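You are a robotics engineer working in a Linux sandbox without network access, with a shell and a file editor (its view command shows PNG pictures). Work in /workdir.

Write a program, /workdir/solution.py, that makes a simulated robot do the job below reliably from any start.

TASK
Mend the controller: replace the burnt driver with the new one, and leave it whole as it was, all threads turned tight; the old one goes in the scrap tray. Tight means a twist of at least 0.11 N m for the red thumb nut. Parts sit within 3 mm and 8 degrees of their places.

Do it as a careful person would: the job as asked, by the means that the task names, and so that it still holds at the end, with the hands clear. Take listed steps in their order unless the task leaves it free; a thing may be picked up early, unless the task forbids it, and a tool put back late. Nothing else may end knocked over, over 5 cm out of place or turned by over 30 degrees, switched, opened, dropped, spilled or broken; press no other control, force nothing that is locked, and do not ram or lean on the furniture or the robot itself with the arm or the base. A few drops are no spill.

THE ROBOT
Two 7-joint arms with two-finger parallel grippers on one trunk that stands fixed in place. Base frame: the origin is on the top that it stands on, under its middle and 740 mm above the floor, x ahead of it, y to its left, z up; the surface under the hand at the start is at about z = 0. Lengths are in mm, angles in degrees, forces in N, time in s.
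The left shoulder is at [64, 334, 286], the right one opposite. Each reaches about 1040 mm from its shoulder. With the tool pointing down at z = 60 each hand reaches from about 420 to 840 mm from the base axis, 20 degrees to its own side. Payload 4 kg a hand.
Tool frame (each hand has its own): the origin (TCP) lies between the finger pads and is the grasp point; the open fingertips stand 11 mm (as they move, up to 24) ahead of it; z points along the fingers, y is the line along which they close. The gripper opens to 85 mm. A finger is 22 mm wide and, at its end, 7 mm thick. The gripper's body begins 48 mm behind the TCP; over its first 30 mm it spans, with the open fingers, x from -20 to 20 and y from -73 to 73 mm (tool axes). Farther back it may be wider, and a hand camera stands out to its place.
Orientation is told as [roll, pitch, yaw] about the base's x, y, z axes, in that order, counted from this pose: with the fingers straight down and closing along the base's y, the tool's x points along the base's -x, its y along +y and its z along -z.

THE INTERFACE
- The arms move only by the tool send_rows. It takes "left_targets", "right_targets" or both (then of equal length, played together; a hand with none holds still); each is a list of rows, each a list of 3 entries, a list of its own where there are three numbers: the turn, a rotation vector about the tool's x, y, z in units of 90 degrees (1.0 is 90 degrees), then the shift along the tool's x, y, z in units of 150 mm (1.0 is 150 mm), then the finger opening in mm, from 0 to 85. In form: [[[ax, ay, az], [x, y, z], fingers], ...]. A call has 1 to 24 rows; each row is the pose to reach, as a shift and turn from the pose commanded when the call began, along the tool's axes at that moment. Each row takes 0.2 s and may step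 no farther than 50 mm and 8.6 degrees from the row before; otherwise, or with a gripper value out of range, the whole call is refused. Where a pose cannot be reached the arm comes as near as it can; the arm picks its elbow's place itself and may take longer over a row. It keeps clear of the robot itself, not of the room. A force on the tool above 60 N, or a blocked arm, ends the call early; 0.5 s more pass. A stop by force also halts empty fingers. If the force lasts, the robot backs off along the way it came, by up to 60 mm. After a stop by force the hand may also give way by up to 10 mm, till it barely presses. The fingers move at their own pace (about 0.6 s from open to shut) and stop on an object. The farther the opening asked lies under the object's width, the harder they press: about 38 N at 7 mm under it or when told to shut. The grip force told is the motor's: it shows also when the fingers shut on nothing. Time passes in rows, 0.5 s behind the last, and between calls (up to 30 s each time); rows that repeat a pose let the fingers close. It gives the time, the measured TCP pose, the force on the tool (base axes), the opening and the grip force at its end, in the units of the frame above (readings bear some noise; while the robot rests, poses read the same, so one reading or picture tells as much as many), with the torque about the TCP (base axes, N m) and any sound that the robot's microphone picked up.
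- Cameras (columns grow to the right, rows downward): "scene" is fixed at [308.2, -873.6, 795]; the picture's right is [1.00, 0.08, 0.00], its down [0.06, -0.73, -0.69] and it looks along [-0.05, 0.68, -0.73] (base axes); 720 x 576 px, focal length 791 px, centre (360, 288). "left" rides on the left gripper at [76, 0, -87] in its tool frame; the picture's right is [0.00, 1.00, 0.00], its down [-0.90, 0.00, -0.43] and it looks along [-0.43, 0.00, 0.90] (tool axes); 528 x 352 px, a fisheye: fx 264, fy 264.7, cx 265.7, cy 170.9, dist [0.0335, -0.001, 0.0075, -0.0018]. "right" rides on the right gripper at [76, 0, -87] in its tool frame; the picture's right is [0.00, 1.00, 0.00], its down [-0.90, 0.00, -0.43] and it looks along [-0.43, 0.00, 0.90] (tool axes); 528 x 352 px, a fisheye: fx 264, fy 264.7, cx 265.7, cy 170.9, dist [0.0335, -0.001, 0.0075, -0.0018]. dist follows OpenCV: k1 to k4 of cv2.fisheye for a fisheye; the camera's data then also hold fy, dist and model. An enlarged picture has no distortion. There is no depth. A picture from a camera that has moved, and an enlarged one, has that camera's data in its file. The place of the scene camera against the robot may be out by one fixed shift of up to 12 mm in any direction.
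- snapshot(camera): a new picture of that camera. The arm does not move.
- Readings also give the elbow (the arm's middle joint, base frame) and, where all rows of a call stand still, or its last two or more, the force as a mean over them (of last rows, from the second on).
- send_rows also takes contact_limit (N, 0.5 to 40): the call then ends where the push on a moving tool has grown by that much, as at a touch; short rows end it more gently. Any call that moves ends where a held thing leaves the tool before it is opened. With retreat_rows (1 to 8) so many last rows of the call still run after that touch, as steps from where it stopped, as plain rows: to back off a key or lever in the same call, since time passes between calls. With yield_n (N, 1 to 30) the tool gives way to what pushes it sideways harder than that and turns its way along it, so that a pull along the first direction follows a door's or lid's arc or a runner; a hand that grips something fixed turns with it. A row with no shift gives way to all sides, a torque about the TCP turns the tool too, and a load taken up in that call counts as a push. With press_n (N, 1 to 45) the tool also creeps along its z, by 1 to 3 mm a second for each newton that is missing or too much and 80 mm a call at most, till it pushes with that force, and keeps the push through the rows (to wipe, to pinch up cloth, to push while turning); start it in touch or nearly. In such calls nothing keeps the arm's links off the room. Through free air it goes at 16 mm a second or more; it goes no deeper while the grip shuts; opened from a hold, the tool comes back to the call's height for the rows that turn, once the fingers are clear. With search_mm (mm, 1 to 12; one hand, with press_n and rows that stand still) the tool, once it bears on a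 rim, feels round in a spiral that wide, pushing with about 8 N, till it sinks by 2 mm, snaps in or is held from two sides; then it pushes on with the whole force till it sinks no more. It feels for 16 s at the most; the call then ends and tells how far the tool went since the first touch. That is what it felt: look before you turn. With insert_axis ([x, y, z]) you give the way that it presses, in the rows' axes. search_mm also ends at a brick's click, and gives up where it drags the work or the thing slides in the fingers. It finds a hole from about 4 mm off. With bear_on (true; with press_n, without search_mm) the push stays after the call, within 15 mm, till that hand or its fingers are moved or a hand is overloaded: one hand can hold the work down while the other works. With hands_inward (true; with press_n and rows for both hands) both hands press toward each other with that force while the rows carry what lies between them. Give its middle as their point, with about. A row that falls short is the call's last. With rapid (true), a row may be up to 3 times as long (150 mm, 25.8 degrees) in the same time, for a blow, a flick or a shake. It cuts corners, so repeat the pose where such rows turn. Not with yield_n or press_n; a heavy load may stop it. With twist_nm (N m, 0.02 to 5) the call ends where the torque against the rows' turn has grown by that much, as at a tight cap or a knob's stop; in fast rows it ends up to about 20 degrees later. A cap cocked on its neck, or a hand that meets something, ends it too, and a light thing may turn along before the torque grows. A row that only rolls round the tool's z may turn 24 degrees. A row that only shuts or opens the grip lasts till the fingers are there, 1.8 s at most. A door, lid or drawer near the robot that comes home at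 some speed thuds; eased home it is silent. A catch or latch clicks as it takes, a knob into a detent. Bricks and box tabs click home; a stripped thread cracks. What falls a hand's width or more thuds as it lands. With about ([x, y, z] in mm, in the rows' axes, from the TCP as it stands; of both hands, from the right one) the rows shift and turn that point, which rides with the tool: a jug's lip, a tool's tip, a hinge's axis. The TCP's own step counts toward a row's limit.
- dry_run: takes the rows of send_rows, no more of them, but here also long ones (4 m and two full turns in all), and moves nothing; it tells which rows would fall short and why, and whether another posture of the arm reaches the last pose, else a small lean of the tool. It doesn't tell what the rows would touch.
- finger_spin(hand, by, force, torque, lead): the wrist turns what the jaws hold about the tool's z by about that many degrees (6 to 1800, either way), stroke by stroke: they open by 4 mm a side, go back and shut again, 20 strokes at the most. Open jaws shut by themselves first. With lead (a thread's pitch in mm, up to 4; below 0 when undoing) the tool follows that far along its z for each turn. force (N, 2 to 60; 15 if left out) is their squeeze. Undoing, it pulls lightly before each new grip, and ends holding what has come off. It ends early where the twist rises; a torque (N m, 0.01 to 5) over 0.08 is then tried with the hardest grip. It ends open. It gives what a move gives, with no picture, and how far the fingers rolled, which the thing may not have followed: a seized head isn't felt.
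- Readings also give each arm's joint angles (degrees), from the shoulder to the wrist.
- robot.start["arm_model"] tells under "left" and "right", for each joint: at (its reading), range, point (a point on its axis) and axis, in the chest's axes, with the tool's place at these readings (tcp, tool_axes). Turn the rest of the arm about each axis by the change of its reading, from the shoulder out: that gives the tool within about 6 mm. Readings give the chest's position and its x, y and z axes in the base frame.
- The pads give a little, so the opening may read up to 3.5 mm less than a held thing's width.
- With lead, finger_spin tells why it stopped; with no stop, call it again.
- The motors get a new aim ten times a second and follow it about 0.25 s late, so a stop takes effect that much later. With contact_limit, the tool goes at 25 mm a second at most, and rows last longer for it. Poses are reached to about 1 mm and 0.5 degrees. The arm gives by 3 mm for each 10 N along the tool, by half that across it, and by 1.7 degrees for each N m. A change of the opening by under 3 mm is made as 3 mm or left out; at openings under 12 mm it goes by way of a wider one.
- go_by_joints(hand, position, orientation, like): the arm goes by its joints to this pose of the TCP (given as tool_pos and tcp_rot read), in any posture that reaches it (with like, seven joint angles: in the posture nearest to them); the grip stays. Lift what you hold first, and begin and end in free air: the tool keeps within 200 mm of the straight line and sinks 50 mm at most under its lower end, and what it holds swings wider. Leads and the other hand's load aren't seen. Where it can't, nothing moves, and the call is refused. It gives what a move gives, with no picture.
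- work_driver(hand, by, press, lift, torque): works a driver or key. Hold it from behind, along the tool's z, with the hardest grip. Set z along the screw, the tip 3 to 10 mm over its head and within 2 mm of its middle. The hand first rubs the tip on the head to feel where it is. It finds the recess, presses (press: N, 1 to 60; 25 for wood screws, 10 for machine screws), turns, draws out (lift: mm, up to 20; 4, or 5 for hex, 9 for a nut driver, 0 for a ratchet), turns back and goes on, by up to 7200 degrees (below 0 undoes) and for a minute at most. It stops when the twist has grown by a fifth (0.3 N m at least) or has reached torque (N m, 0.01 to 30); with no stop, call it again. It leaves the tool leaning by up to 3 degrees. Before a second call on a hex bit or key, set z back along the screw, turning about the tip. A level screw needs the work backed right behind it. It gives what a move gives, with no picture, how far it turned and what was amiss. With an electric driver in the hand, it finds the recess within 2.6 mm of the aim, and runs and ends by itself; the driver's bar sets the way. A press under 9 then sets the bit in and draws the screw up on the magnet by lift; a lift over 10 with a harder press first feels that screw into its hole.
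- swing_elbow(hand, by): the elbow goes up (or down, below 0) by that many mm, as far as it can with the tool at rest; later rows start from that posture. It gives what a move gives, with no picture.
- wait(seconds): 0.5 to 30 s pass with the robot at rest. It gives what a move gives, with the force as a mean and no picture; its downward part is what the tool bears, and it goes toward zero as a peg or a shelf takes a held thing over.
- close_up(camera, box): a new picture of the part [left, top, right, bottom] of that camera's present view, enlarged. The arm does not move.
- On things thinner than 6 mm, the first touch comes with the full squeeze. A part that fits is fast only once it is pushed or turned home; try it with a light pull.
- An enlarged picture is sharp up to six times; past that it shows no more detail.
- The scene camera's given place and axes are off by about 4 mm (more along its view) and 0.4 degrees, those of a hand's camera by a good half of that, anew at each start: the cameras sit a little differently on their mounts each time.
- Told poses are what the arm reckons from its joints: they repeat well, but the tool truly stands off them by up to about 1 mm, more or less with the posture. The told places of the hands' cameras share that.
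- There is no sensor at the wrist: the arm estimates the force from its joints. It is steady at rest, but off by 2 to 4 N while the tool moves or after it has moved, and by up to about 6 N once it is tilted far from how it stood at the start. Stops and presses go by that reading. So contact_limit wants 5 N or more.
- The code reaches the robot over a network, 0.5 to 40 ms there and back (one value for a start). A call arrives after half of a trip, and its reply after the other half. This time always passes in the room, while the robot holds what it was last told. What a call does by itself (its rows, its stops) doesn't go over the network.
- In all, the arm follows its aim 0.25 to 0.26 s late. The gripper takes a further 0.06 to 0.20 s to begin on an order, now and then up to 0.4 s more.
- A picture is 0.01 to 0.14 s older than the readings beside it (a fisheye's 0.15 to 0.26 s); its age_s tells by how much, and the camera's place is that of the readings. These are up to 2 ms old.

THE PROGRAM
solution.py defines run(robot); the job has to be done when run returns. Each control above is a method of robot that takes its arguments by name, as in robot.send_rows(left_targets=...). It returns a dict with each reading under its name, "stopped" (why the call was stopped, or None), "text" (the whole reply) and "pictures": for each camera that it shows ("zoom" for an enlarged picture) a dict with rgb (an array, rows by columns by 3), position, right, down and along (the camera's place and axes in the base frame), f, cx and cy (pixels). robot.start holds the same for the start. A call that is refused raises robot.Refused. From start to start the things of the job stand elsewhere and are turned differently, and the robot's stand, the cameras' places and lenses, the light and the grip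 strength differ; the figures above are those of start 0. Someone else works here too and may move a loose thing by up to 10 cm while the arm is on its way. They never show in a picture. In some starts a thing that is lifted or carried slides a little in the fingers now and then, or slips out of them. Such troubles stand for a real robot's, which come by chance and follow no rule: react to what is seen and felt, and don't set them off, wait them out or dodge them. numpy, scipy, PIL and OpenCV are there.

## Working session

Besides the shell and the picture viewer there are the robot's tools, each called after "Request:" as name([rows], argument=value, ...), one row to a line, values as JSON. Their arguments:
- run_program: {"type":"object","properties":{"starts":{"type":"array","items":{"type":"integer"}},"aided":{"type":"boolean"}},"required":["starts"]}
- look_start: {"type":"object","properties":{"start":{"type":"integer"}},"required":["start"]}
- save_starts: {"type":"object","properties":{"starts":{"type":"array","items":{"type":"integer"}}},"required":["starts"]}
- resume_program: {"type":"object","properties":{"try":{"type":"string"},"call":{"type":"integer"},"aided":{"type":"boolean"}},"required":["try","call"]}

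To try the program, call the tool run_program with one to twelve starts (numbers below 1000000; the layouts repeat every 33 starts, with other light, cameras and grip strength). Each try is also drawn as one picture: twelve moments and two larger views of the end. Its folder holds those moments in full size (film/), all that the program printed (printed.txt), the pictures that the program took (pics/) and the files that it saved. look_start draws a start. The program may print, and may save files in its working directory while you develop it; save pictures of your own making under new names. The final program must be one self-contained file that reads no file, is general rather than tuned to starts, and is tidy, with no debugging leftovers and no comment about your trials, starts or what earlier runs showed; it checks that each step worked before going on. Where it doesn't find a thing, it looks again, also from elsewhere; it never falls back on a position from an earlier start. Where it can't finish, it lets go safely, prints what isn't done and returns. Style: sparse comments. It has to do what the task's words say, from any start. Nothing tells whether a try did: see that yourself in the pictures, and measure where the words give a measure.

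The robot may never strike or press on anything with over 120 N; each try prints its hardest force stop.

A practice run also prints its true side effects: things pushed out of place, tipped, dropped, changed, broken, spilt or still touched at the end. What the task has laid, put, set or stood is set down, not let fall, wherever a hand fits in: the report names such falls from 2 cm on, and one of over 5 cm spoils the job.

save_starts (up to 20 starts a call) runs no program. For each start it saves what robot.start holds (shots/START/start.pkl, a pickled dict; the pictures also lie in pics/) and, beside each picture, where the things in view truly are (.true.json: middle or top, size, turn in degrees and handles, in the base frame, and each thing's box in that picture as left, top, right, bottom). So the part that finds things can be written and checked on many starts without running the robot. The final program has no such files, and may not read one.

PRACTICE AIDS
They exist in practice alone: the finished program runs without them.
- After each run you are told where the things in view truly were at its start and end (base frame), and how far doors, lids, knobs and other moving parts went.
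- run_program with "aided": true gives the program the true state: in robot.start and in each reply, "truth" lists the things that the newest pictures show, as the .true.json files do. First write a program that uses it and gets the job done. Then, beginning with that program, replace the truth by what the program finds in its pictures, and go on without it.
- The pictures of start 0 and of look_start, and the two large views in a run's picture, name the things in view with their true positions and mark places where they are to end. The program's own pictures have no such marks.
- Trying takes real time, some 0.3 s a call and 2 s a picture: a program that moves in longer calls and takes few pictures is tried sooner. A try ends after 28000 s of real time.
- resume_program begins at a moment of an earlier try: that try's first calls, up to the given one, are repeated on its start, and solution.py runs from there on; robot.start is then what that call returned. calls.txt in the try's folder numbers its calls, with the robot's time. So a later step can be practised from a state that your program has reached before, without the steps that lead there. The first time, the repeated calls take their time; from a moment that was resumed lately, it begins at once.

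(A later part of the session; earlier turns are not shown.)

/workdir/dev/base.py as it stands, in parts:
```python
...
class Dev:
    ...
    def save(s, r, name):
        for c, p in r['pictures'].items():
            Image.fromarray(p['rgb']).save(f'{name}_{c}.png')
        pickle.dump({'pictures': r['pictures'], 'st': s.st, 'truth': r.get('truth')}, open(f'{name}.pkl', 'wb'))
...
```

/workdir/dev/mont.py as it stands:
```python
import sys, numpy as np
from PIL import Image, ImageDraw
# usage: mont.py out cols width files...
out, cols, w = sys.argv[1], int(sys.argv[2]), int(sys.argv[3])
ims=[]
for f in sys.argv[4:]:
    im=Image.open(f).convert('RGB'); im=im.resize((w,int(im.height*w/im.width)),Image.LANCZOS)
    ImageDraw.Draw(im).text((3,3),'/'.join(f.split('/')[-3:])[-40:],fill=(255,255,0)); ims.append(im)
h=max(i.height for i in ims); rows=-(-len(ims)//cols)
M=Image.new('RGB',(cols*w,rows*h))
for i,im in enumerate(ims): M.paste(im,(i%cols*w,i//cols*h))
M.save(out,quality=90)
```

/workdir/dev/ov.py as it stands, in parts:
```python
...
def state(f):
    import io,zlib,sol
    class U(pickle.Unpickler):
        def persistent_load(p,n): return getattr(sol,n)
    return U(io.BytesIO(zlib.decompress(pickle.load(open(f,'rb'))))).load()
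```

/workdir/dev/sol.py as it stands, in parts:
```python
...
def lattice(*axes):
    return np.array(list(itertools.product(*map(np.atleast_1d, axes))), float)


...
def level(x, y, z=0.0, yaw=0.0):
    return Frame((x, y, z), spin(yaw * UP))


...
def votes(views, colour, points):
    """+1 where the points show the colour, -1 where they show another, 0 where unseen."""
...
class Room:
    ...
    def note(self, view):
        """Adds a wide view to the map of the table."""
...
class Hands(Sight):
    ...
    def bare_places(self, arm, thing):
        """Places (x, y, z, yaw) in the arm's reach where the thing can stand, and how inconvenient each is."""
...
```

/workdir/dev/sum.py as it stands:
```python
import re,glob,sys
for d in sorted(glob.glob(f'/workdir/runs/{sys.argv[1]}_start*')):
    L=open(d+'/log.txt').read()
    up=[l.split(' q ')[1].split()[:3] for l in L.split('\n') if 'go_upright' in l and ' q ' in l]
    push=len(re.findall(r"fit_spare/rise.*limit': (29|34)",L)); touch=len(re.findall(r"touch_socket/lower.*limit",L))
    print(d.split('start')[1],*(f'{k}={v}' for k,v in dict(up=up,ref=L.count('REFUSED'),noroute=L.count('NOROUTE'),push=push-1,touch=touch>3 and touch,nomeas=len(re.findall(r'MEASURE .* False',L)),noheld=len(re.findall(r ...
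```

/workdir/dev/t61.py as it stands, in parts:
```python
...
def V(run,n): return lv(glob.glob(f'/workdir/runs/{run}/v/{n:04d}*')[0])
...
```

Request:
run_program(starts=[153,154,155,156,157,158,159,160,161,162,163,164], aided=true)

```text
start 153: the program ran to its end; ended at 777 s after 393 calls; force stops 0; side effects: none; picture: runs/049_start153/film.png
truly, at the start (base frame, mm): plotter controller middle [296.0, 407.0, 33.0], turned -124.0 degrees; fan hood middle [296.0, 407.0, 36.0], turned -124.0 degrees; driver middle [120.0, 235.0, 11.0], turned -117.0 degrees; red thumb nut middle [328.0, 453.0, 63.0], turned -124.0 degrees; red thumb nut middle [265.0, 360.0, 63.0], turned -124.0 degrees; scrap tray top [83.0, 97.0, 4.0], turned 46.0 degrees; leaflet middle [384.0, 148.0, 133.0], turned -129.0 degrees
truly, at the end (base frame, mm): plotter controller middle [297.0, 407.0, 33.0], turned -125.0 degrees; fan hood middle [297.0, 408.0, 36.0], turned -125.0 degrees; driver middle [315.0, 433.0, 34.0], turned -125.0 degrees; driver middle [279.0, 381.0, 34.0], turned -125.0 degrees; driver middle [297.0, 407.0, 32.0], turned -125.0 degrees; red thumb nut middle [329.0, 453.0, 63.0], turned 136.0 degrees; red thumb nut middle [265.0, 362.0, 63.0], turned -65.0 degrees; burnt driver middle [83.0, 98.0, 15.0], turned 120.0 degrees; scrap tray top [83.0, 97.0, 4.0], turned 46.0 degrees; scrap tray middle [83.0, 97.0, 14.0], turned 46.0 degrees; leaflet middle [384.0, 148.0, 133.0], turned -129.0 degrees; spares holder middle [21.0, 170.0, 6.0], turned -135.0 degrees
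The controller is mended.

start 154: the program ran to its end; ended at 724 s after 388 calls; force stops 0; side effects: none; picture: runs/049_start154/film.png
truly, at the start (base frame, mm): plotter controller middle [152.0, -181.0, 33.0], turned -62.0 degrees; fan hood middle [152.0, -181.0, 36.0], turned -62.0 degrees; driver middle [234.0, -313.0, 11.0], turned 99.0 degrees; red thumb nut middle [125.0, -132.0, 63.0], turned -62.0 degrees; red thumb nut middle [178.0, -230.0, 63.0], turned -62.0 degrees; scrap tray top [322.0, -267.0, 4.0], turned 54.0 degrees; leaflet middle [535.0, -137.0, 133.0], turned -34.0 degrees; spares holder middle [325.0, -474.0, 6.0], turned -45.0 degrees; scrap tray middle [322.0, -267.0, 14.0], turned 54.0 degrees
truly, at the end (base frame, mm): plotter controller middle [152.0, -180.0, 33.0], turned -62.0 degrees; fan hood middle [152.0, -181.0, 36.0], turned -62.0 degrees; driver middle [137.0, -152.0, 34.0], turned -62.0 degrees; driver middle [167.0, -209.0, 34.0], turned -62.0 degrees; driver middle [152.0, -180.0, 32.0], turned -62.0 degrees; red thumb nut middle [126.0, -131.0, 63.0], turned -5.0 degrees; red thumb nut middle [178.0, -230.0, 63.0], turned 145.0 degrees; burnt driver middle [309.0, -284.0, 15.0], turned -60.0 degrees; scrap tray top [322.0, -267.0, 4.0], turned 54.0 degrees
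The controller is mended.

start 155: the program ran to its end; ended at 744 s after 400 calls; force stops 0; side effects: none; picture: runs/049_start155/film.png
truly, at the start (base frame, mm): plotter controller middle [180.0, -202.0, 33.0], turned -86.0 degrees; fan hood middle [180.0, -202.0, 36.0], turned -86.0 degrees; driver middle [338.0, -328.0, 11.0], turned -111.0 degrees; red thumb nut middle [175.0, -146.0, 63.0], turned -86.0 degrees; red thumb nut middle [184.0, -257.0, 63.0], turned -86.0 degrees; scrap tray top [424.0, -389.0, 4.0], turned -45.0 degrees; leaflet middle [328.0, -31.0, 133.0], turned -52.0 degrees; scrap tray middle [424.0, -389.0, 14.0], turned -45.0 degrees; spares holder middle [325.0, -474.0, 6.0], turned -45.0 degrees
truly, at the end (base frame, mm): plotter controller middle [179.0, -202.0, 33.0], turned -85.0 degrees; fan hood middle [179.0, -202.0, 36.0], turned -85.0 degrees; red thumb nut middle [174.0, -146.0, 63.0], turned 22.0 degrees; red thumb nut middle [184.0, -257.0, 63.0], turned 129.0 degrees; burnt driver middle [412.0, -378.0, 15.0], turned -150.0 degrees; scrap tray top [424.0, -389.0, 4.0], turned -45.0 degrees; leaflet middle [328.0, -31.0, 133.0], turned -52.0 degrees
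The controller is mended.

start 156: the program ran to its end; ended at 715 s after 367 calls; force stops 0; side effects: none; picture: runs/049_start156/film.png
truly, at the start (base frame, mm): plotter controller middle [194.0, -109.0, 33.0], turned -46.0 degrees; fan hood middle [194.0, -109.0, 36.0], turned -46.0 degrees; driver middle [312.0, -574.0, 11.0], turned 58.0 degrees; red thumb nut middle [155.0, -69.0, 63.0], turned -46.0 degrees; red thumb nut middle [233.0, -150.0, 63.0], turned -46.0 degrees; scrap tray top [238.0, -320.0, 4.0], turned -109.0 degrees; spares holder middle [325.0, -474.0, 6.0], turned -45.0 degrees; leaflet middle [334.0, 7.0, 133.0], turned -46.0 degrees; scrap tray middle [238.0, -320.0, 14.0], turned -109.0 degrees
truly, at the end (base frame, mm): plotter controller middle [194.0, -109.0, 33.0], turned -46.0 degrees; fan hood middle [195.0, -109.0, 36.0], turned -46.0 degrees; red thumb nut middle [155.0, -69.0, 63.0], turned 112.0 degrees; red thumb nut middle [233.0, -149.0, 63.0], turned 47.0 degrees; burnt driver middle [244.0, -304.0, 15.0], turned -60.0 degrees; scrap tray top [238.0, -320.0, 4.0], turned -109.0 degrees; leaflet middle [334.0, 7.0, 133.0], turned -46.0 degrees
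The controller is mended.

start 157: the program ran to its end; ended at 688 s after 365 calls; force stops 0; side effects: none; picture: runs/049_start157/film.png
truly, at the start (base frame, mm): plotter controller middle [250.0, 198.0, 33.0], turned -135.0 degrees; fan hood middle [250.0, 198.0, 36.0], turned -135.0 degrees; driver middle [254.0, 32.0, 11.0], turned -14.0 degrees; red thumb nut middle [289.0, 238.0, 63.0], turned -135.0 degrees; red thumb nut middle [211.0, 158.0, 63.0], turned -135.0 degrees; scrap tray top [79.0, 130.0, 4.0], turned -33.0 degrees; leaflet middle [521.0, 45.0, 133.0], turned -90.0 degrees; spares holder middle [95.0, -65.0, 6.0], turned -90.0 degrees; scrap tray middle [79.0, 130.0, 14.0], turned -33.0 degrees
truly, at the end (base frame, mm): plotter controller middle [250.0, 197.0, 33.0], turned -135.0 degrees; fan hood middle [251.0, 197.0, 36.0], turned -135.0 degrees; driver middle [250.0, 197.0, 32.0], turned -135.0 degrees; red thumb nut middle [290.0, 237.0, 63.0], turned 12.0 degrees; red thumb nut middle [211.0, 157.0, 63.0], turned 39.0 degrees; burnt driver middle [97.0, 122.0, 15.0], turned -120.0 degrees; scrap tray top [79.0, 130.0, 4.0], turned -33.0 degrees; spares holder middle [95.0, -65.0, 6.0], turned -90.0 degrees; scrap tray middle [79.0, 130.0, 14.0], turned -33.0 degrees
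The controller is mended.

start 158: the program ran to its end; ended at 596 s after 349 calls; force stops 0; side effects: ctl hood on the floor; picture: runs/049_start158/film.png
truly, at the start (base frame, mm): plotter controller middle [175.0, 137.0, 33.0], turned 137.0 degrees; fan hood middle [175.0, 137.0, 36.0], turned 137.0 degrees; driver middle [228.0, 420.0, 11.0], turned 168.0 degrees; red thumb nut middle [216.0, 99.0, 63.0], turned 137.0 degrees; red thumb nut middle [134.0, 175.0, 63.0], turned 137.0 degrees; scrap tray top [-2.0, 118.0, 4.0], turned -160.0 degrees
truly, at the end (base frame, mm): plotter controller middle [175.0, 135.0, 33.0], turned 138.0 degrees; fan hood middle [991.0, 740.0, -708.0], turned -130.0 degrees; driver middle [199.0, 113.0, 34.0], turned 138.0 degrees; driver middle [152.0, 156.0, 34.0], turned 138.0 degrees; driver middle [175.0, 135.0, 32.0], turned 138.0 degrees; red thumb nut middle [250.0, 2.0, 7.0], turned -82.0 degrees; red thumb nut middle [240.0, 234.0, 7.0], turned -91.0 degrees; burnt driver middle [17.0, 125.0, 15.0], turned 150.0 degrees; scrap tray top [-2.0, 118.0, 4.0], turned -160.0 degrees
put the hood back: the hood slipped out
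put the hood back: the hood is nowhere to be seen
put the hood back: the hood is nowhere to be seen
put the hood back: the hood is nowhere to be seen
put the hood back: the hood is nowhere to be seen
put the hood back: the hood is nowhere to be seen
Not done: put the hood back; tighten the second thumb nut; tighten the first thumb nut; slide the controller b

start 159: the program ran to its end; ended at 815 s after 428 calls; force stops 0; side effects: none; picture: runs/049_start159/film.png
truly, at the start (base frame, mm): plotter controller middle [234.0, 170.0, 33.0], turned -47.0 degrees; fan hood middle [235.0, 170.0, 36.0], turned -47.0 degrees; driver middle [140.0, 35.0, 11.0], turned -15.0 degrees; red thumb nut middle [196.0, 211.0, 63.0], turned -47.0 degrees; red thumb nut middle [273.0, 129.0, 63.0], turned -47.0 degrees; scrap tray top [225.0, -75.0, 4.0], turned -90.0 degrees; leaflet middle [481.0, 131.0, 133.0], turned -80.0 degrees; scrap tray middle [225.0, -75.0, 14.0], turned -90.0 degrees; spares holder middle [95.0, -65.0, 6.0], turned -90.0 degrees
truly, at the end (base frame, mm): plotter controller middle [234.0, 171.0, 33.0], turned -45.0 degrees; fan hood middle [234.0, 171.0, 36.0], turned -45.0 degrees; red thumb nut middle [195.0, 211.0, 63.0], turned -3.0 degrees; red thumb nut middle [274.0, 132.0, 63.0], turned -4.0 degrees; burnt driver middle [222.0, -52.0, 15.0], turned -60.0 degrees; scrap tray top [225.0, -75.0, 4.0], turned -90.0 degrees; spares holder middle [95.0, -65.0, 6.0], turned -90.0 degrees; scrap tray middle [225.0, -75.0, 14.0], turned -90.0 degrees
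take off the second thumb nut: the thumb nut slipped out
The controller is mended.

start 160: the program ran to its end; ended at 723 s after 379 calls; force stops 0; side effects: none; picture: runs/049_start160/film.png
truly, at the start (base frame, mm): plotter controller middle [123.0, -90.0, 33.0], turned 2.0 degrees; fan hood middle [123.0, -90.0, 36.0], turned 2.0 degrees; driver middle [316.0, -368.0, 11.0], turned -159.0 degrees; red thumb nut middle [68.0, -92.0, 63.0], turned 2.0 degrees; red thumb nut middle [179.0, -88.0, 63.0], turned 2.0 degrees; scrap tray top [283.0, -247.0, 4.0], turned -16.0 degrees; leaflet middle [378.0, 44.0, 133.0], turned -47.0 degrees; spares holder middle [254.0, -403.0, 6.0], turned -45.0 degrees; scrap tray middle [283.0, -247.0, 14.0], turned -16.0 degrees
truly, at the end (base frame, mm): plotter controller middle [123.0, -91.0, 33.0], turned 2.0 degrees; fan hood middle [123.0, -90.0, 36.0], turned 2.0 degrees; driver middle [155.0, -90.0, 34.0], turned 2.0 degrees; driver middle [123.0, -91.0, 32.0], turned 2.0 degrees; red thumb nut middle [67.0, -92.0, 63.0], turned 61.0 degrees; red thumb nut middle [179.0, -89.0, 63.0], turned 179.0 degrees; burnt driver middle [263.0, -244.0, 15.0], turned 0.0 degrees; scrap tray top [284.0, -247.0, 4.0], turned -16.0 degrees; spares holder middle [254.0, -403.0, 6.0], turned -45.0 degrees; leaflet middle [378.0, 44.0, 133.0], turned -47.0 degrees
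The controller is mended.

start 161: the program ran to its end; ended at 721 s after 390 calls; force stops 0; side effects: none; picture: runs/049_start161/film.png
truly, at the start (base frame, mm): plotter controller middle [153.0, -121.0, 33.0], turned -92.0 degrees; fan hood middle [153.0, -121.0, 36.0], turned -92.0 degrees; driver middle [432.0, -516.0, 11.0], turned 11.0 degrees; red thumb nut middle [154.0, -65.0, 63.0], turned -92.0 degrees; red thumb nut middle [151.0, -177.0, 63.0], turned -92.0 degrees; scrap tray top [356.0, -281.0, 4.0], turned -78.0 degrees; leaflet middle [440.0, -73.0, 133.0], turned -47.0 degrees; spares holder middle [325.0, -474.0, 6.0], turned -45.0 degrees; scrap tray middle [356.0, -281.0, 14.0], turned -78.0 degrees
truly, at the end (base frame, mm): plotter controller middle [152.0, -120.0, 33.0], turned -92.0 degrees; fan hood middle [152.0, -119.0, 36.0], turned -92.0 degrees; red thumb nut middle [154.0, -64.0, 63.0], turned 67.0 degrees; red thumb nut middle [151.0, -176.0, 63.0], turned 97.0 degrees; burnt driver middle [356.0, -263.0, 15.0], turned -90.0 degrees; scrap tray top [356.0, -281.0, 4.0], turned -78.0 degrees; leaflet middle [440.0, -73.0, 133.0], turned -47.0 degrees
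fit the new driver: the new driver slipped out
The controller is mended.

start 162: the program ran to its end; ended at 717 s after 388 calls; force stops 0; side effects: none; picture: runs/049_start162/film.png
truly, at the start (base frame, mm): plotter controller middle [164.0, -94.0, 33.0], turned -84.0 degrees; fan hood middle [164.0, -94.0, 36.0], turned -84.0 degrees; driver middle [134.0, -224.0, 11.0], turned 126.0 degrees; red thumb nut middle [158.0, -39.0, 63.0], turned -84.0 degrees; red thumb nut middle [170.0, -150.0, 63.0], turned -84.0 degrees; scrap tray top [318.0, -283.0, 4.0], turned -45.0 degrees; leaflet middle [379.0, 12.0, 133.0], turned -46.0 degrees; scrap tray middle [318.0, -283.0, 14.0], turned -45.0 degrees; spares holder middle [219.0, -368.0, 6.0], turned -45.0 degrees
truly, at the end (base frame, mm): plotter controller middle [165.0, -94.0, 33.0], turned -84.0 degrees; fan hood middle [165.0, -95.0, 36.0], turned -84.0 degrees; driver middle [162.0, -62.0, 34.0], turned -84.0 degrees; driver middle [165.0, -94.0, 32.0], turned -84.0 degrees; red thumb nut middle [159.0, -38.0, 63.0], turned -30.0 degrees; red thumb nut middle [171.0, -150.0, 63.0], turned 24.0 degrees; burnt driver middle [305.0, -273.0, 15.0], turned -90.0 degrees; scrap tray top [318.0, -283.0, 4.0], turned -45.0 degrees; leaflet middle [379.0, 12.0, 133.0], turned -46.0 degrees
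The controller is mended.

start 163: the program ran to its end; ended at 693 s after 356 calls; force stops 0; side effects: none; picture: runs/049_start163/film.png
truly, at the start (base frame, mm): plotter controller middle [306.0, 417.0, 33.0], turned -118.0 degrees; fan hood middle [306.0, 417.0, 36.0], turned -118.0 degrees; driver middle [259.0, 177.0, 11.0], turned 124.0 degrees; red thumb nut middle [333.0, 466.0, 63.0], turned -118.0 degrees; red thumb nut middle [280.0, 367.0, 63.0], turned -118.0 degrees; scrap tray top [148.0, 145.0, 4.0], turned -9.0 degrees; leaflet middle [329.0, 28.0, 133.0], turned -126.0 degrees; scrap tray middle [148.0, 145.0, 14.0], turned -9.0 degrees
truly, at the end (base frame, mm): plotter controller middle [303.0, 415.0, 33.0], turned -121.0 degrees; fan hood middle [303.0, 415.0, 36.0], turned -121.0 degrees; driver middle [303.0, 415.0, 32.0], turned -121.0 degrees; red thumb nut middle [332.0, 463.0, 63.0], turned -41.0 degrees; red thumb nut middle [274.0, 367.0, 63.0], turned 36.0 degrees; burnt driver middle [168.0, 144.0, 15.0], turned -150.0 degrees; scrap tray top [148.0, 145.0, 4.0], turned -9.0 degrees
The controller is mended.

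start 164: the program ran to its end; ended at 882 s after 494 calls; force stops 0; side effects: none; picture: runs/049_start164/film.png
truly, at the start (base frame, mm): plotter controller middle [114.0, 181.0, 33.0], turned -99.0 degrees; fan hood middle [114.0, 181.0, 36.0], turned -99.0 degrees; driver middle [213.0, 14.0, 11.0], turned 71.0 degrees; red thumb nut middle [123.0, 236.0, 63.0], turned -99.0 degrees; red thumb nut middle [106.0, 126.0, 63.0], turned -99.0 degrees; scrap tray top [261.0, 175.0, 4.0], turned 119.0 degrees; leaflet middle [479.0, 181.0, 133.0], turned -82.0 degrees; scrap tray middle [261.0, 175.0, 14.0], turned 119.0 degrees; spares holder middle [95.0, -65.0, 6.0], turned -90.0 degrees
truly, at the end (base frame, mm): plotter controller middle [115.0, 170.0, 33.0], turned -99.0 degrees; fan hood middle [114.0, 171.0, 36.0], turned -99.0 degrees; driver middle [115.0, 170.0, 32.0], turned -99.0 degrees; red thumb nut middle [124.0, 226.0, 63.0], turned -101.0 degrees; red thumb nut middle [106.0, 115.0, 63.0], turned 108.0 degrees; burnt driver middle [271.0, 154.0, 15.0], turned -120.0 degrees; scrap tray top [261.0, 175.0, 4.0], turned 119.0 degrees; spares holder middle [95.0, -65.0, 6.0], turned -90.0 degrees; scrap tray middle [261.0, 175.0, 14.0], turned 119.0 degrees
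tighten the first thumb nut: a thumb nut does not go over its stud
The controller is mended.
```

```bash
cd /workdir; python3 dev/sum.py 049; echo; n=$(grep -n "slipped" runs/049_start158/log.txt | head -1 | cut -d: -f1); sed -n "$((n-32)),$((n+3))p" runs/049_start158/log.txt | cut -c1-190; python3 dev/mont.py pics/m.jpg 2 700 runs/049_start158/film/0[0567]*
```

```text
153 | 154 nomeas=1 | 155 | 156 up=[['142', '7', '-9']] | 157 | 158 push=2 touch=8 nuttry=-2 | 159 | 160 | 161 nomeas=1 | 162 nomeas=1 | 163 | 164 nomeas=1 nuttry=6 | 
   lower short -0.0
#177 tNone measure_both/picture close_up right TRUE C 175 135 33 y138 t0 | H 205 -108 20 y141 t0 | D 199 113 34 y138 t0 | D 152 156 34 y138 t0 | D 174 137 40 y137 t2 | N 240 -17 7 y-97 t0 | 
   HELD new driver True 0.2 2.7 18.8 -0.7 0.1 share 0.84 err 0.9 -0.0 -0.2 tt2
#178 t350.6 touch_socket/lower r1  p 172.3 133.2 69.9 r -0.2 -0.1 136.2 F -1.4 1.1 0.3 Tz -0.03 o14.0 g23.4 q 88 40 18 100 -16 43 -106  
#179 t352.2 touch_socket/lower r7 {'contact_limit': 5} p 173.0 133.4 67.1 r -0.2 -0.1 136.2 F -0.4 -0.1 1.6 Tz 0.02 o14.0 g23.4 q 88 40 18 100 -17 43 -105 STOP stopped in row 6 (right hand):
   lower short -0.5
#180 tNone measure_both/picture close_up right TRUE C 175 135 33 y138 t0 | H 205 -108 20 y141 t0 | D 199 113 34 y138 t0 | D 152 156 34 y138 t0 | D 176 135 40 y136 t2 | N 240 -17 7 y-97 t0 | 
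   HELD new driver True 0.4 2.7 18.3 -0.6 0.1 share 0.68 err 0.7 0.5 -0.2 tt2
#181 t353.4 touch_socket/lower r1  p 171.2 133.8 68.9 r 0.2 0.0 137.0 F 0.8 -0.6 1.2 Tz -0.1 o14.0 g23.3 q 88 40 18 99 -16 44 -105  
#182 t354.7 touch_socket/lower r7 {'contact_limit': 5} p 172.4 133.3 67.4 r 0.0 0.4 136.9 F 0.6 -0.6 1.8 Tz -0.04 o14.0 g23.8 q 88 40 18 99 -16 44 -105 STOP stopped in row 4 (right hand): th
   lower short 0.3
#183 tNone measure_both/picture close_up right TRUE C 175 135 33 y138 t0 | H 205 -108 20 y141 t0 | D 199 113 34 y138 t0 | D 152 156 34 y138 t0 | D 175 135 40 y137 t1 | N 240 -17 7 y-97 t0 | 
   HELD new driver True 0.4 2.7 18.6 -0.6 0.1 share 0.70 err 0.2 0.3 -0.2 tt1
   pins off 0.17 0.02 5.80
#184 t359.1 fit_spare/rise r22 {'contact_limit': 34} p 172.3 134.0 59.3 r 0.0 -0.1 137.1 F -0.5 -0.8 2.7 Tz 0.07 o14.0 g23.3 q 87 41 17 100 -17 42 -104 STOP stopped in row 17 (right hand): t
#185 t360.0 let_go/fingers r1  p 171.3 133.2 59.5 r 0.0 -0.1 137.1 F -0.5 -0.5 1.7 Tz 0.02 o28.1 g0.1 q 87 41 17 100 -17 42 -105  
#186 t361.1 let_go/rise r3  p 171.5 133.9 95.3 r 0.0 -0.2 137.1 F 0.2 -1.2 0.8 Tz -0.04 o28.1 g0.1 q 88 37 18 98 -15 47 -106  
#187 tNone measure/picture close_up right TRUE C 175 135 33 y138 t0 | H 205 -108 20 y141 t0 | D 199 113 34 y138 t0 | D 152 156 34 y138 t0 | D 175 135 32 y138 t3 | N 240 -17 7 y-97 t0 | N 240
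   match OPEN_PATTERN 177.9 134.7 0.0 y134.3 t0.0 0.76
   MEASURE controller True 175.2 134.9 0.0 y137.3 t0.0 share 0.95
===== put the hood back
   grip hood right 0.0 0.0 22.0 180.0 0.0 True
#188 t364.3 travel/follow r11  p 202.5 -108.9 78.9 r 0.2 0.3 139.8 F -1.2 0.2 -0.3 Tz 0.03 o78.5 g0.0 q 71 21 17 138 -15 23 -81  
#189 tNone measure/picture close_up right TRUE C 175 135 33 y138 t0 | H 205 -108 20 y141 t0 | D 199 113 34 y138 t0 | D 152 156 34 y138 t0 | D 175 135 32 y138 t3 | N 240 -17 7 y-97 t0 | N 240
   match HOOD_PATTERN 202.5 -108.0 0.0 y-41.0 t0.0 0.88
   MEASURE hood True 204.8 -107.1 0.0 y-39.7 t0.0 share 0.95
#190 t365.4 go_down_to/descend r1  p 204.5 -107.2 69.1 r 0.2 0.3 140.4 F 0.2 0.6 0.2 Tz -0.05 o78.5 g0.1 q 69 23 15 138 -16 21 -80  
#191 t367.3 go_down_to/descend r7 {'contact_limit': 9} p 204.3 -107.0 42.4 r 0.1 0.3 140.4 F -0.9 0.6 0.5 Tz 0.04 o78.5 g0.0 q 65 28 10 140 -19 14 -77  
#192 t368.4 grasp/fingers r1  p 204.4 -106.9 42.4 r 0.1 0.3 140.4 F -0.4 1.6 0.0 Tz -0.07 o56.0 g28.4 q 65 28 10 140 -19 14 -77  
#193 tNone measure_held/picture close_up right TRUE C 175 135 33 y138 t0 | H 205 -107 20 y141 t0 | D 199 113 34 y138 t0 | D 152 156 34 y138 t0 | D 175 135 32 y138 t3 | N 240 -17 7 y-97 t0 | 
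   HELD hood True -0.6 0.1 22.3 -180.0 0.8 share 0.93 err -0.4 0.3 -0.3 tt0
#194 t370.4 travel/follow r14  p 227.6 -25.4 130.2 r 0.3 0.2 138.9 F -0.3 -0.1 2.6 Tz -0.06 o50.4 g0.1 q 77 21 21 120 -11 41 -91 STOP stopped in row 6 (right hand): the held thing left the t
PRINT put the hood back: the hood slipped out
#195 tNone hand_view/picture snapshot right TRUE C 175 135 33 y138 t0 | H 268 -55 28 y166 t90 | D 199 113 34 y138 t0 | D 152 156 34 y138 t0 | D 175 135 32 y138 t3 | N 250 2 7 y-82 t0 | N 240
#196 tNone locate/scene_view snapshot scene TRUE C 175 135 33 y138 t0 | H 268 -55 28 y166 t90 | D 175 135 32 y138 t3 | N 250 2 7 y-82 t0 | N 240 234 7 y-91 t0 | B 17 125 15 y150 t0 | T -2 11
   match FALLEN_HOOD_PATTERN 255.7 -53.9 0.0 y-22.1 t0.0 0.70
```

View /workdir/pics/m.jpg

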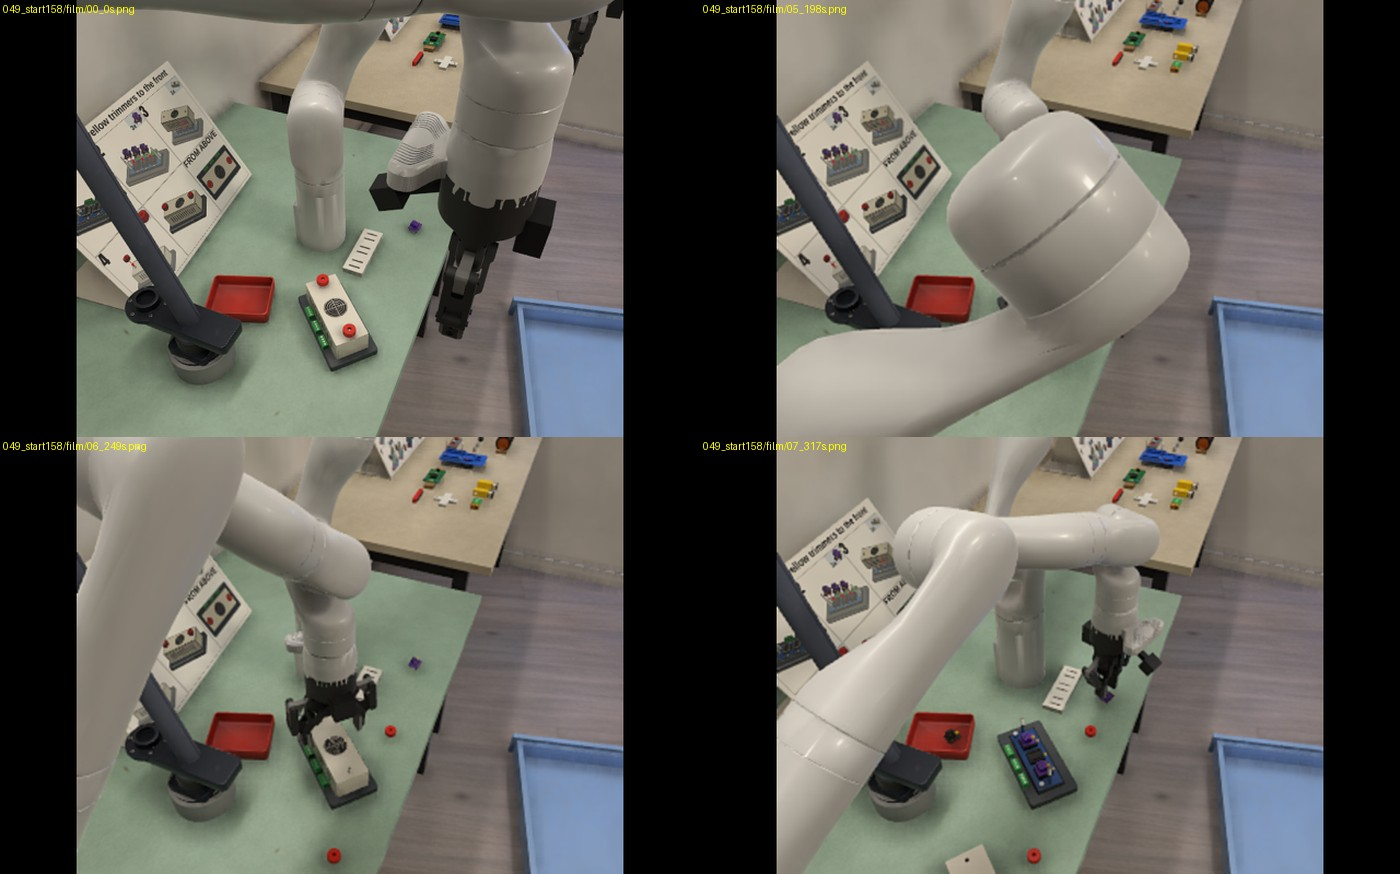

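```bash
cd /workdir; n=$(grep -n "slipped" runs/049_start158/log.txt | head -1 | cut -d: -f1); sed -n "$((n+4)),$((n+36))p" runs/049_start158/log.txt | sed -E 's/TRUE.*(\| H [^|]*).*/\1/; s/ q [-0-9 ]+//' | cut -c1-170; python3 dev/ov.py 4 450 049:158:019[5-9] 049:158:020 049:158:021
```

```text
#197 t373.2 travel/follow r8  p 255.4 1.5 129.7 r 0.1 -0.1 89.9 F -1.2 -1.7 2.2 Tz -0.06 o85.1 g0.1
#198 tNone inspect/picture close_up right | H 268 -55 28 y166 t90 
#199 t374.9 travel/follow r4  p 255.6 -99.5 129.8 r 0.1 -0.3 90.0 F -1.4 -0.5 1.4 Tz -0.08 o85.1 g0.0
#200 tNone inspect/picture close_up right | H 268 -55 28 y166 t90 
   INSPECT hood 268.5 -54.7 28.0 tilt 90 yaw -14 true 268 -55 28 tilt 90 yaw 166
#201 t383.1 travel/follow r7  p 264.0 -73.5 130.0 r 0.2 0.0 134.4 F -0.3 -1.0 1.7 Tz -0.02 o66.4 g0.1
#202 t384.8 travel/follow r6  p 268.2 -54.7 98.5 r 0.3 0.0 165.4 F -0.8 0.0 2.1 Tz -0.06 o66.4 g0.0
#203 t385.5 roll_over/descend r1  p 269.1 -55.0 89.0 r 0.3 0.0 165.4 F 1.2 -0.1 1.2 Tz 0.0 o66.4 g0.1
#204 t387.4 roll_over/descend r7 {'contact_limit': 9} p 269.0 -54.5 63.9 r 0.2 0.1 165.3 F 1.2 0.8 1.2 Tz -0.02 o66.4 g0.0
#205 t389.0 grasp/fingers r1  p 269.1 -54.4 63.8 r 0.2 0.1 165.3 F 0.2 0.8 0.0 Tz -0.08 o40.0 g27.6
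#206 t393.3 travel/follow r18  p 269.7 356.6 80.3 r 0.2 0.2 -119.9 F -0.4 0.4 0.6 Tz -0.08 o40.0 g22.3
#207 t394.1 rest_on/lower r1  p 270.0 356.0 74.9 r 0.2 0.1 -119.9 F -0.9 0.3 -0.3 Tz -0.09 o40.0 g21.7
#208 t396.3 rest_on/lower r23 {'contact_limit': 6.0} p 270.5 356.3 70.9 r 0.0 0.0 -119.9 F -1.7 -0.4 0.3 Tz -0.03 o40.0 g22.3STOP stopped in row 8 (right hand): the force
   lower short 7.9
#209 t397.9 retrieve/roll_over r5  p 288.0 345.9 75.8 r -16.4 0.2 -120.0 F 0.0 1.1 -0.1 Tz -0.12 o40.0 g22.0
#210 t399.6 retrieve/roll_over r5  p 310.9 332.2 69.7 r -36.7 0.1 -119.9 F -1.7 0.7 -2.0 Tz -0.09 o40.0 g21.7
#211 t401.1 retrieve/roll_over r5  p 330.7 320.8 57.4 r -57.2 0.1 -120.1 F -0.8 3.8 5.0 Tz 0.27 o40.0 g22.2
#212 t402.2 roll_over/fingers r1  p 330.6 320.8 55.5 r -57.2 0.0 -120.1 F -0.5 2.9 1.9 Tz 0.23 o56.0 g0.1
#213 t404.5 retrieve/roll_over r9  p 360.2 303.7 55.9 r -57.2 0.1 -120.1 F -1.3 2.5 2.0 Tz 0.01 o56.0 g0.0heard: thud
#214 t405.6 roll_over/rise r3  p 359.9 303.2 125.7 r -57.1 0.1 -120.1 F -1.0 2.6 2.3 Tz 0.13 o56.0 g0.0
#215 t407.5 retrieve/roll_over r7  p 346.5 311.6 136.6 r 0.1 0.2 -120.3 F -0.2 -0.2 1.7 Tz -0.07 o56.0 g0.0
#216 tNone hand_view/picture snapshot right | H 991 740 -708 y-130 t180 
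#217 tNone locate/scene_view snapshot scene | H 991 740 -708 y-130 t180 
   match FALLEN_HOOD_PATTERN 167.8 285.0 0.0 y-81.0 t0.0 0.39
#218 t410.9 travel/follow r10  p 217.0 277.9 255.4 r 0.2 0.0 -58.4 F -0.3 0.7 1.3 Tz -0.03 o56.0 g0.1
#219 tNone hand_view/picture snapshot right | H 991 740 -708 y-130 t180 
   match FALLEN_HOOD_PATTERN 162.8 322.0 0.0 y-93.0 t0.0 0.34
#220 t412.9 travel/follow r4  p 235.0 277.7 231.7 r -0.1 -0.2 -77.0 F -1.7 0.1 0.5 Tz -0.16 o56.0 g0.0
#221 tNone hand_view/picture snapshot right | H 991 740 -708 y-130 t180 
   match FALLEN_HOOD_PATTERN 131.3 320.0 0.0 y-48.0 t0.0 0.33
#222 t415.6 travel/follow r7  p 261.1 270.1 234.8 r -0.2 -0.2 -123.1 F -1.8 0.7 -0.4 Tz -0.13 o56.0 g0.1
#223 t417.5 travel/follow r7  p 289.0 260.5 237.0 r -0.1 0.0 -169.2 F -2.5 0.8 1.6 Tz -0.01 o56.0 g0.2
#224 tNone hand_view/picture snapshot right | H 991 740 -708 y-130 t180 
```

View /workdir/pics/m.jpg

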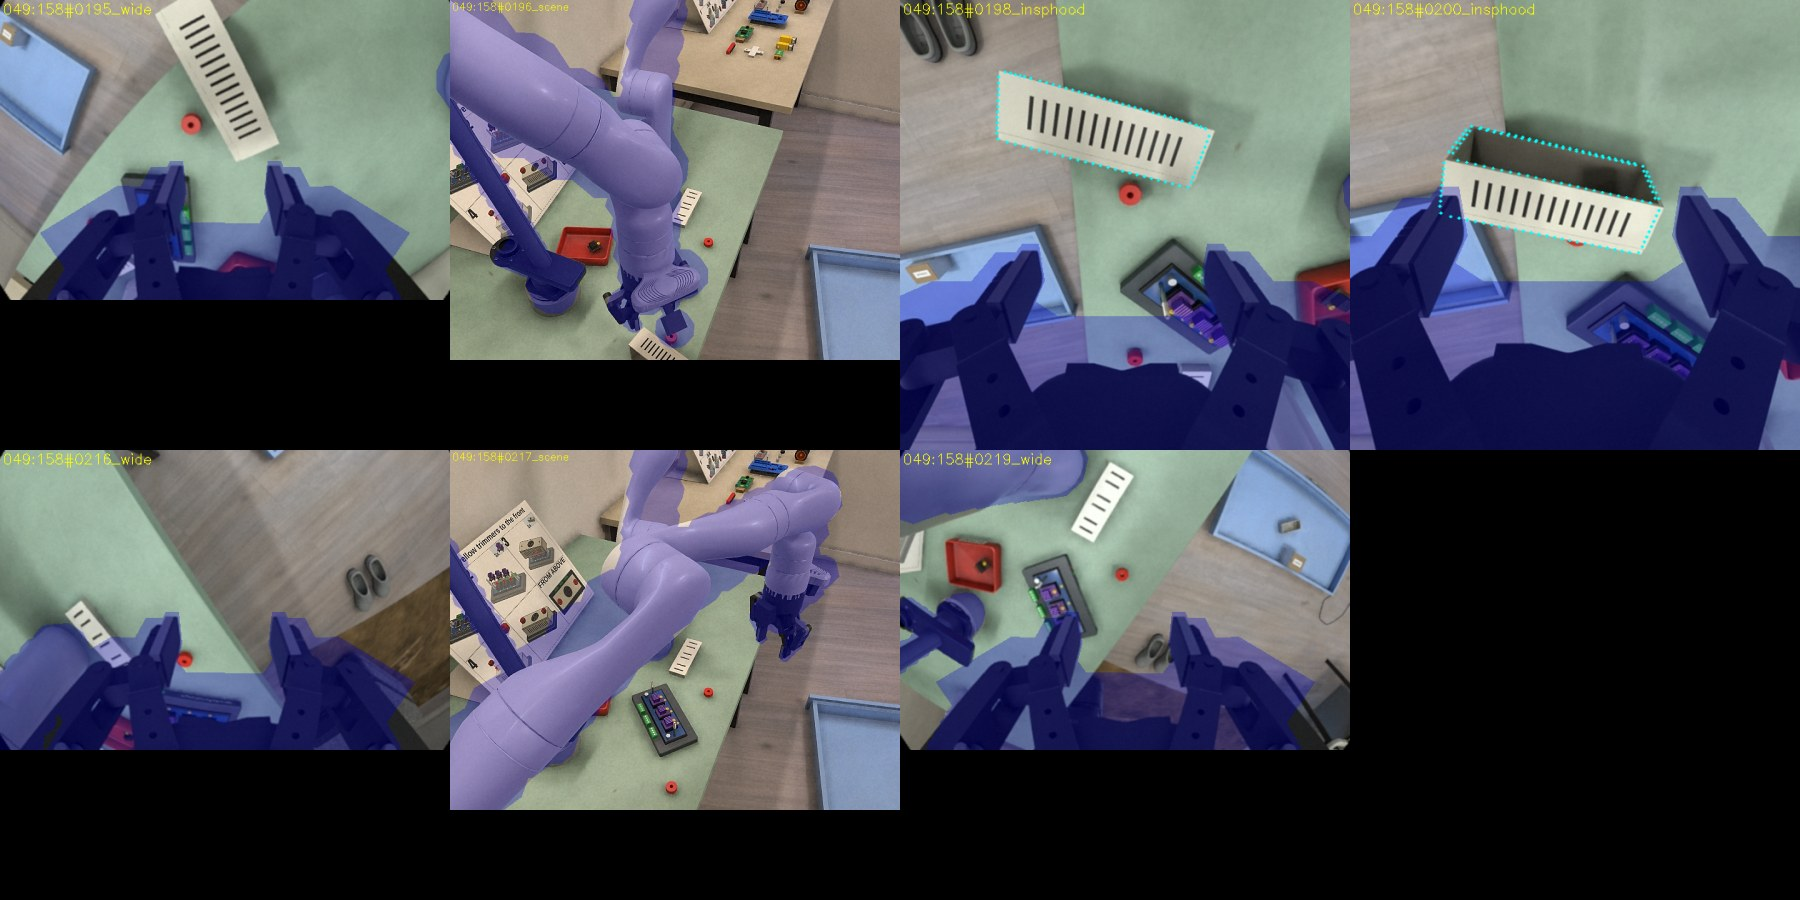

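```bash
cd /workdir/dev; cat > t67.py <<'EOF'
from t61 import *
run='049_start158'; j=state(f'/workdir/runs/{run}/state_187.pkl'); r=j.room; h=j.hood; h.astray=True
for n in (195,196): r.note(V(run,n))
h.frame=V(run,198).k['frame']
im=np.zeros((*r.table.shape,3),np.uint8); im[r.table]=(60,120,60); im[r.bare]=(90,180,90)
v=V(run,216); vt=votes([v],'table',r.cells); im[vt<-.5,0]=160
im=cv2.resize(im,None,fx=6,fy=6,interpolation=0)
px=lambda p:tuple(int(x) for x in ((np.array(p[:2])-r.cells[0,0,:2])+3)[::-1])
pl=level(270.5,356.3,0,-120)
for f,c in ((pl(lattice((-68,68),(-20,20),0)),(255,255,255)),(pl(lattice((-68,68),(20,76),0)),(255,255,0))): cv2.polylines(im,[np.array([px(f[i]) for i in (0,1,3,2)])],True,c,1)
for a in j.arms:
    P,c=j.bare_places(a,h)
    for p in P: cv2.circle(im,px(p),3 if a.side=='left' else 1,(0,0,255) if a.side=='left' else (255,0,255),1)
    cv2.circle(im,px(a.shoulder),50,(255,255,255),1)
Image.fromarray(im[300:1300,200:1600]).save('/workdir/pics/m.jpg')
EOF
python3 t67.py
```

```text
(no output)
```

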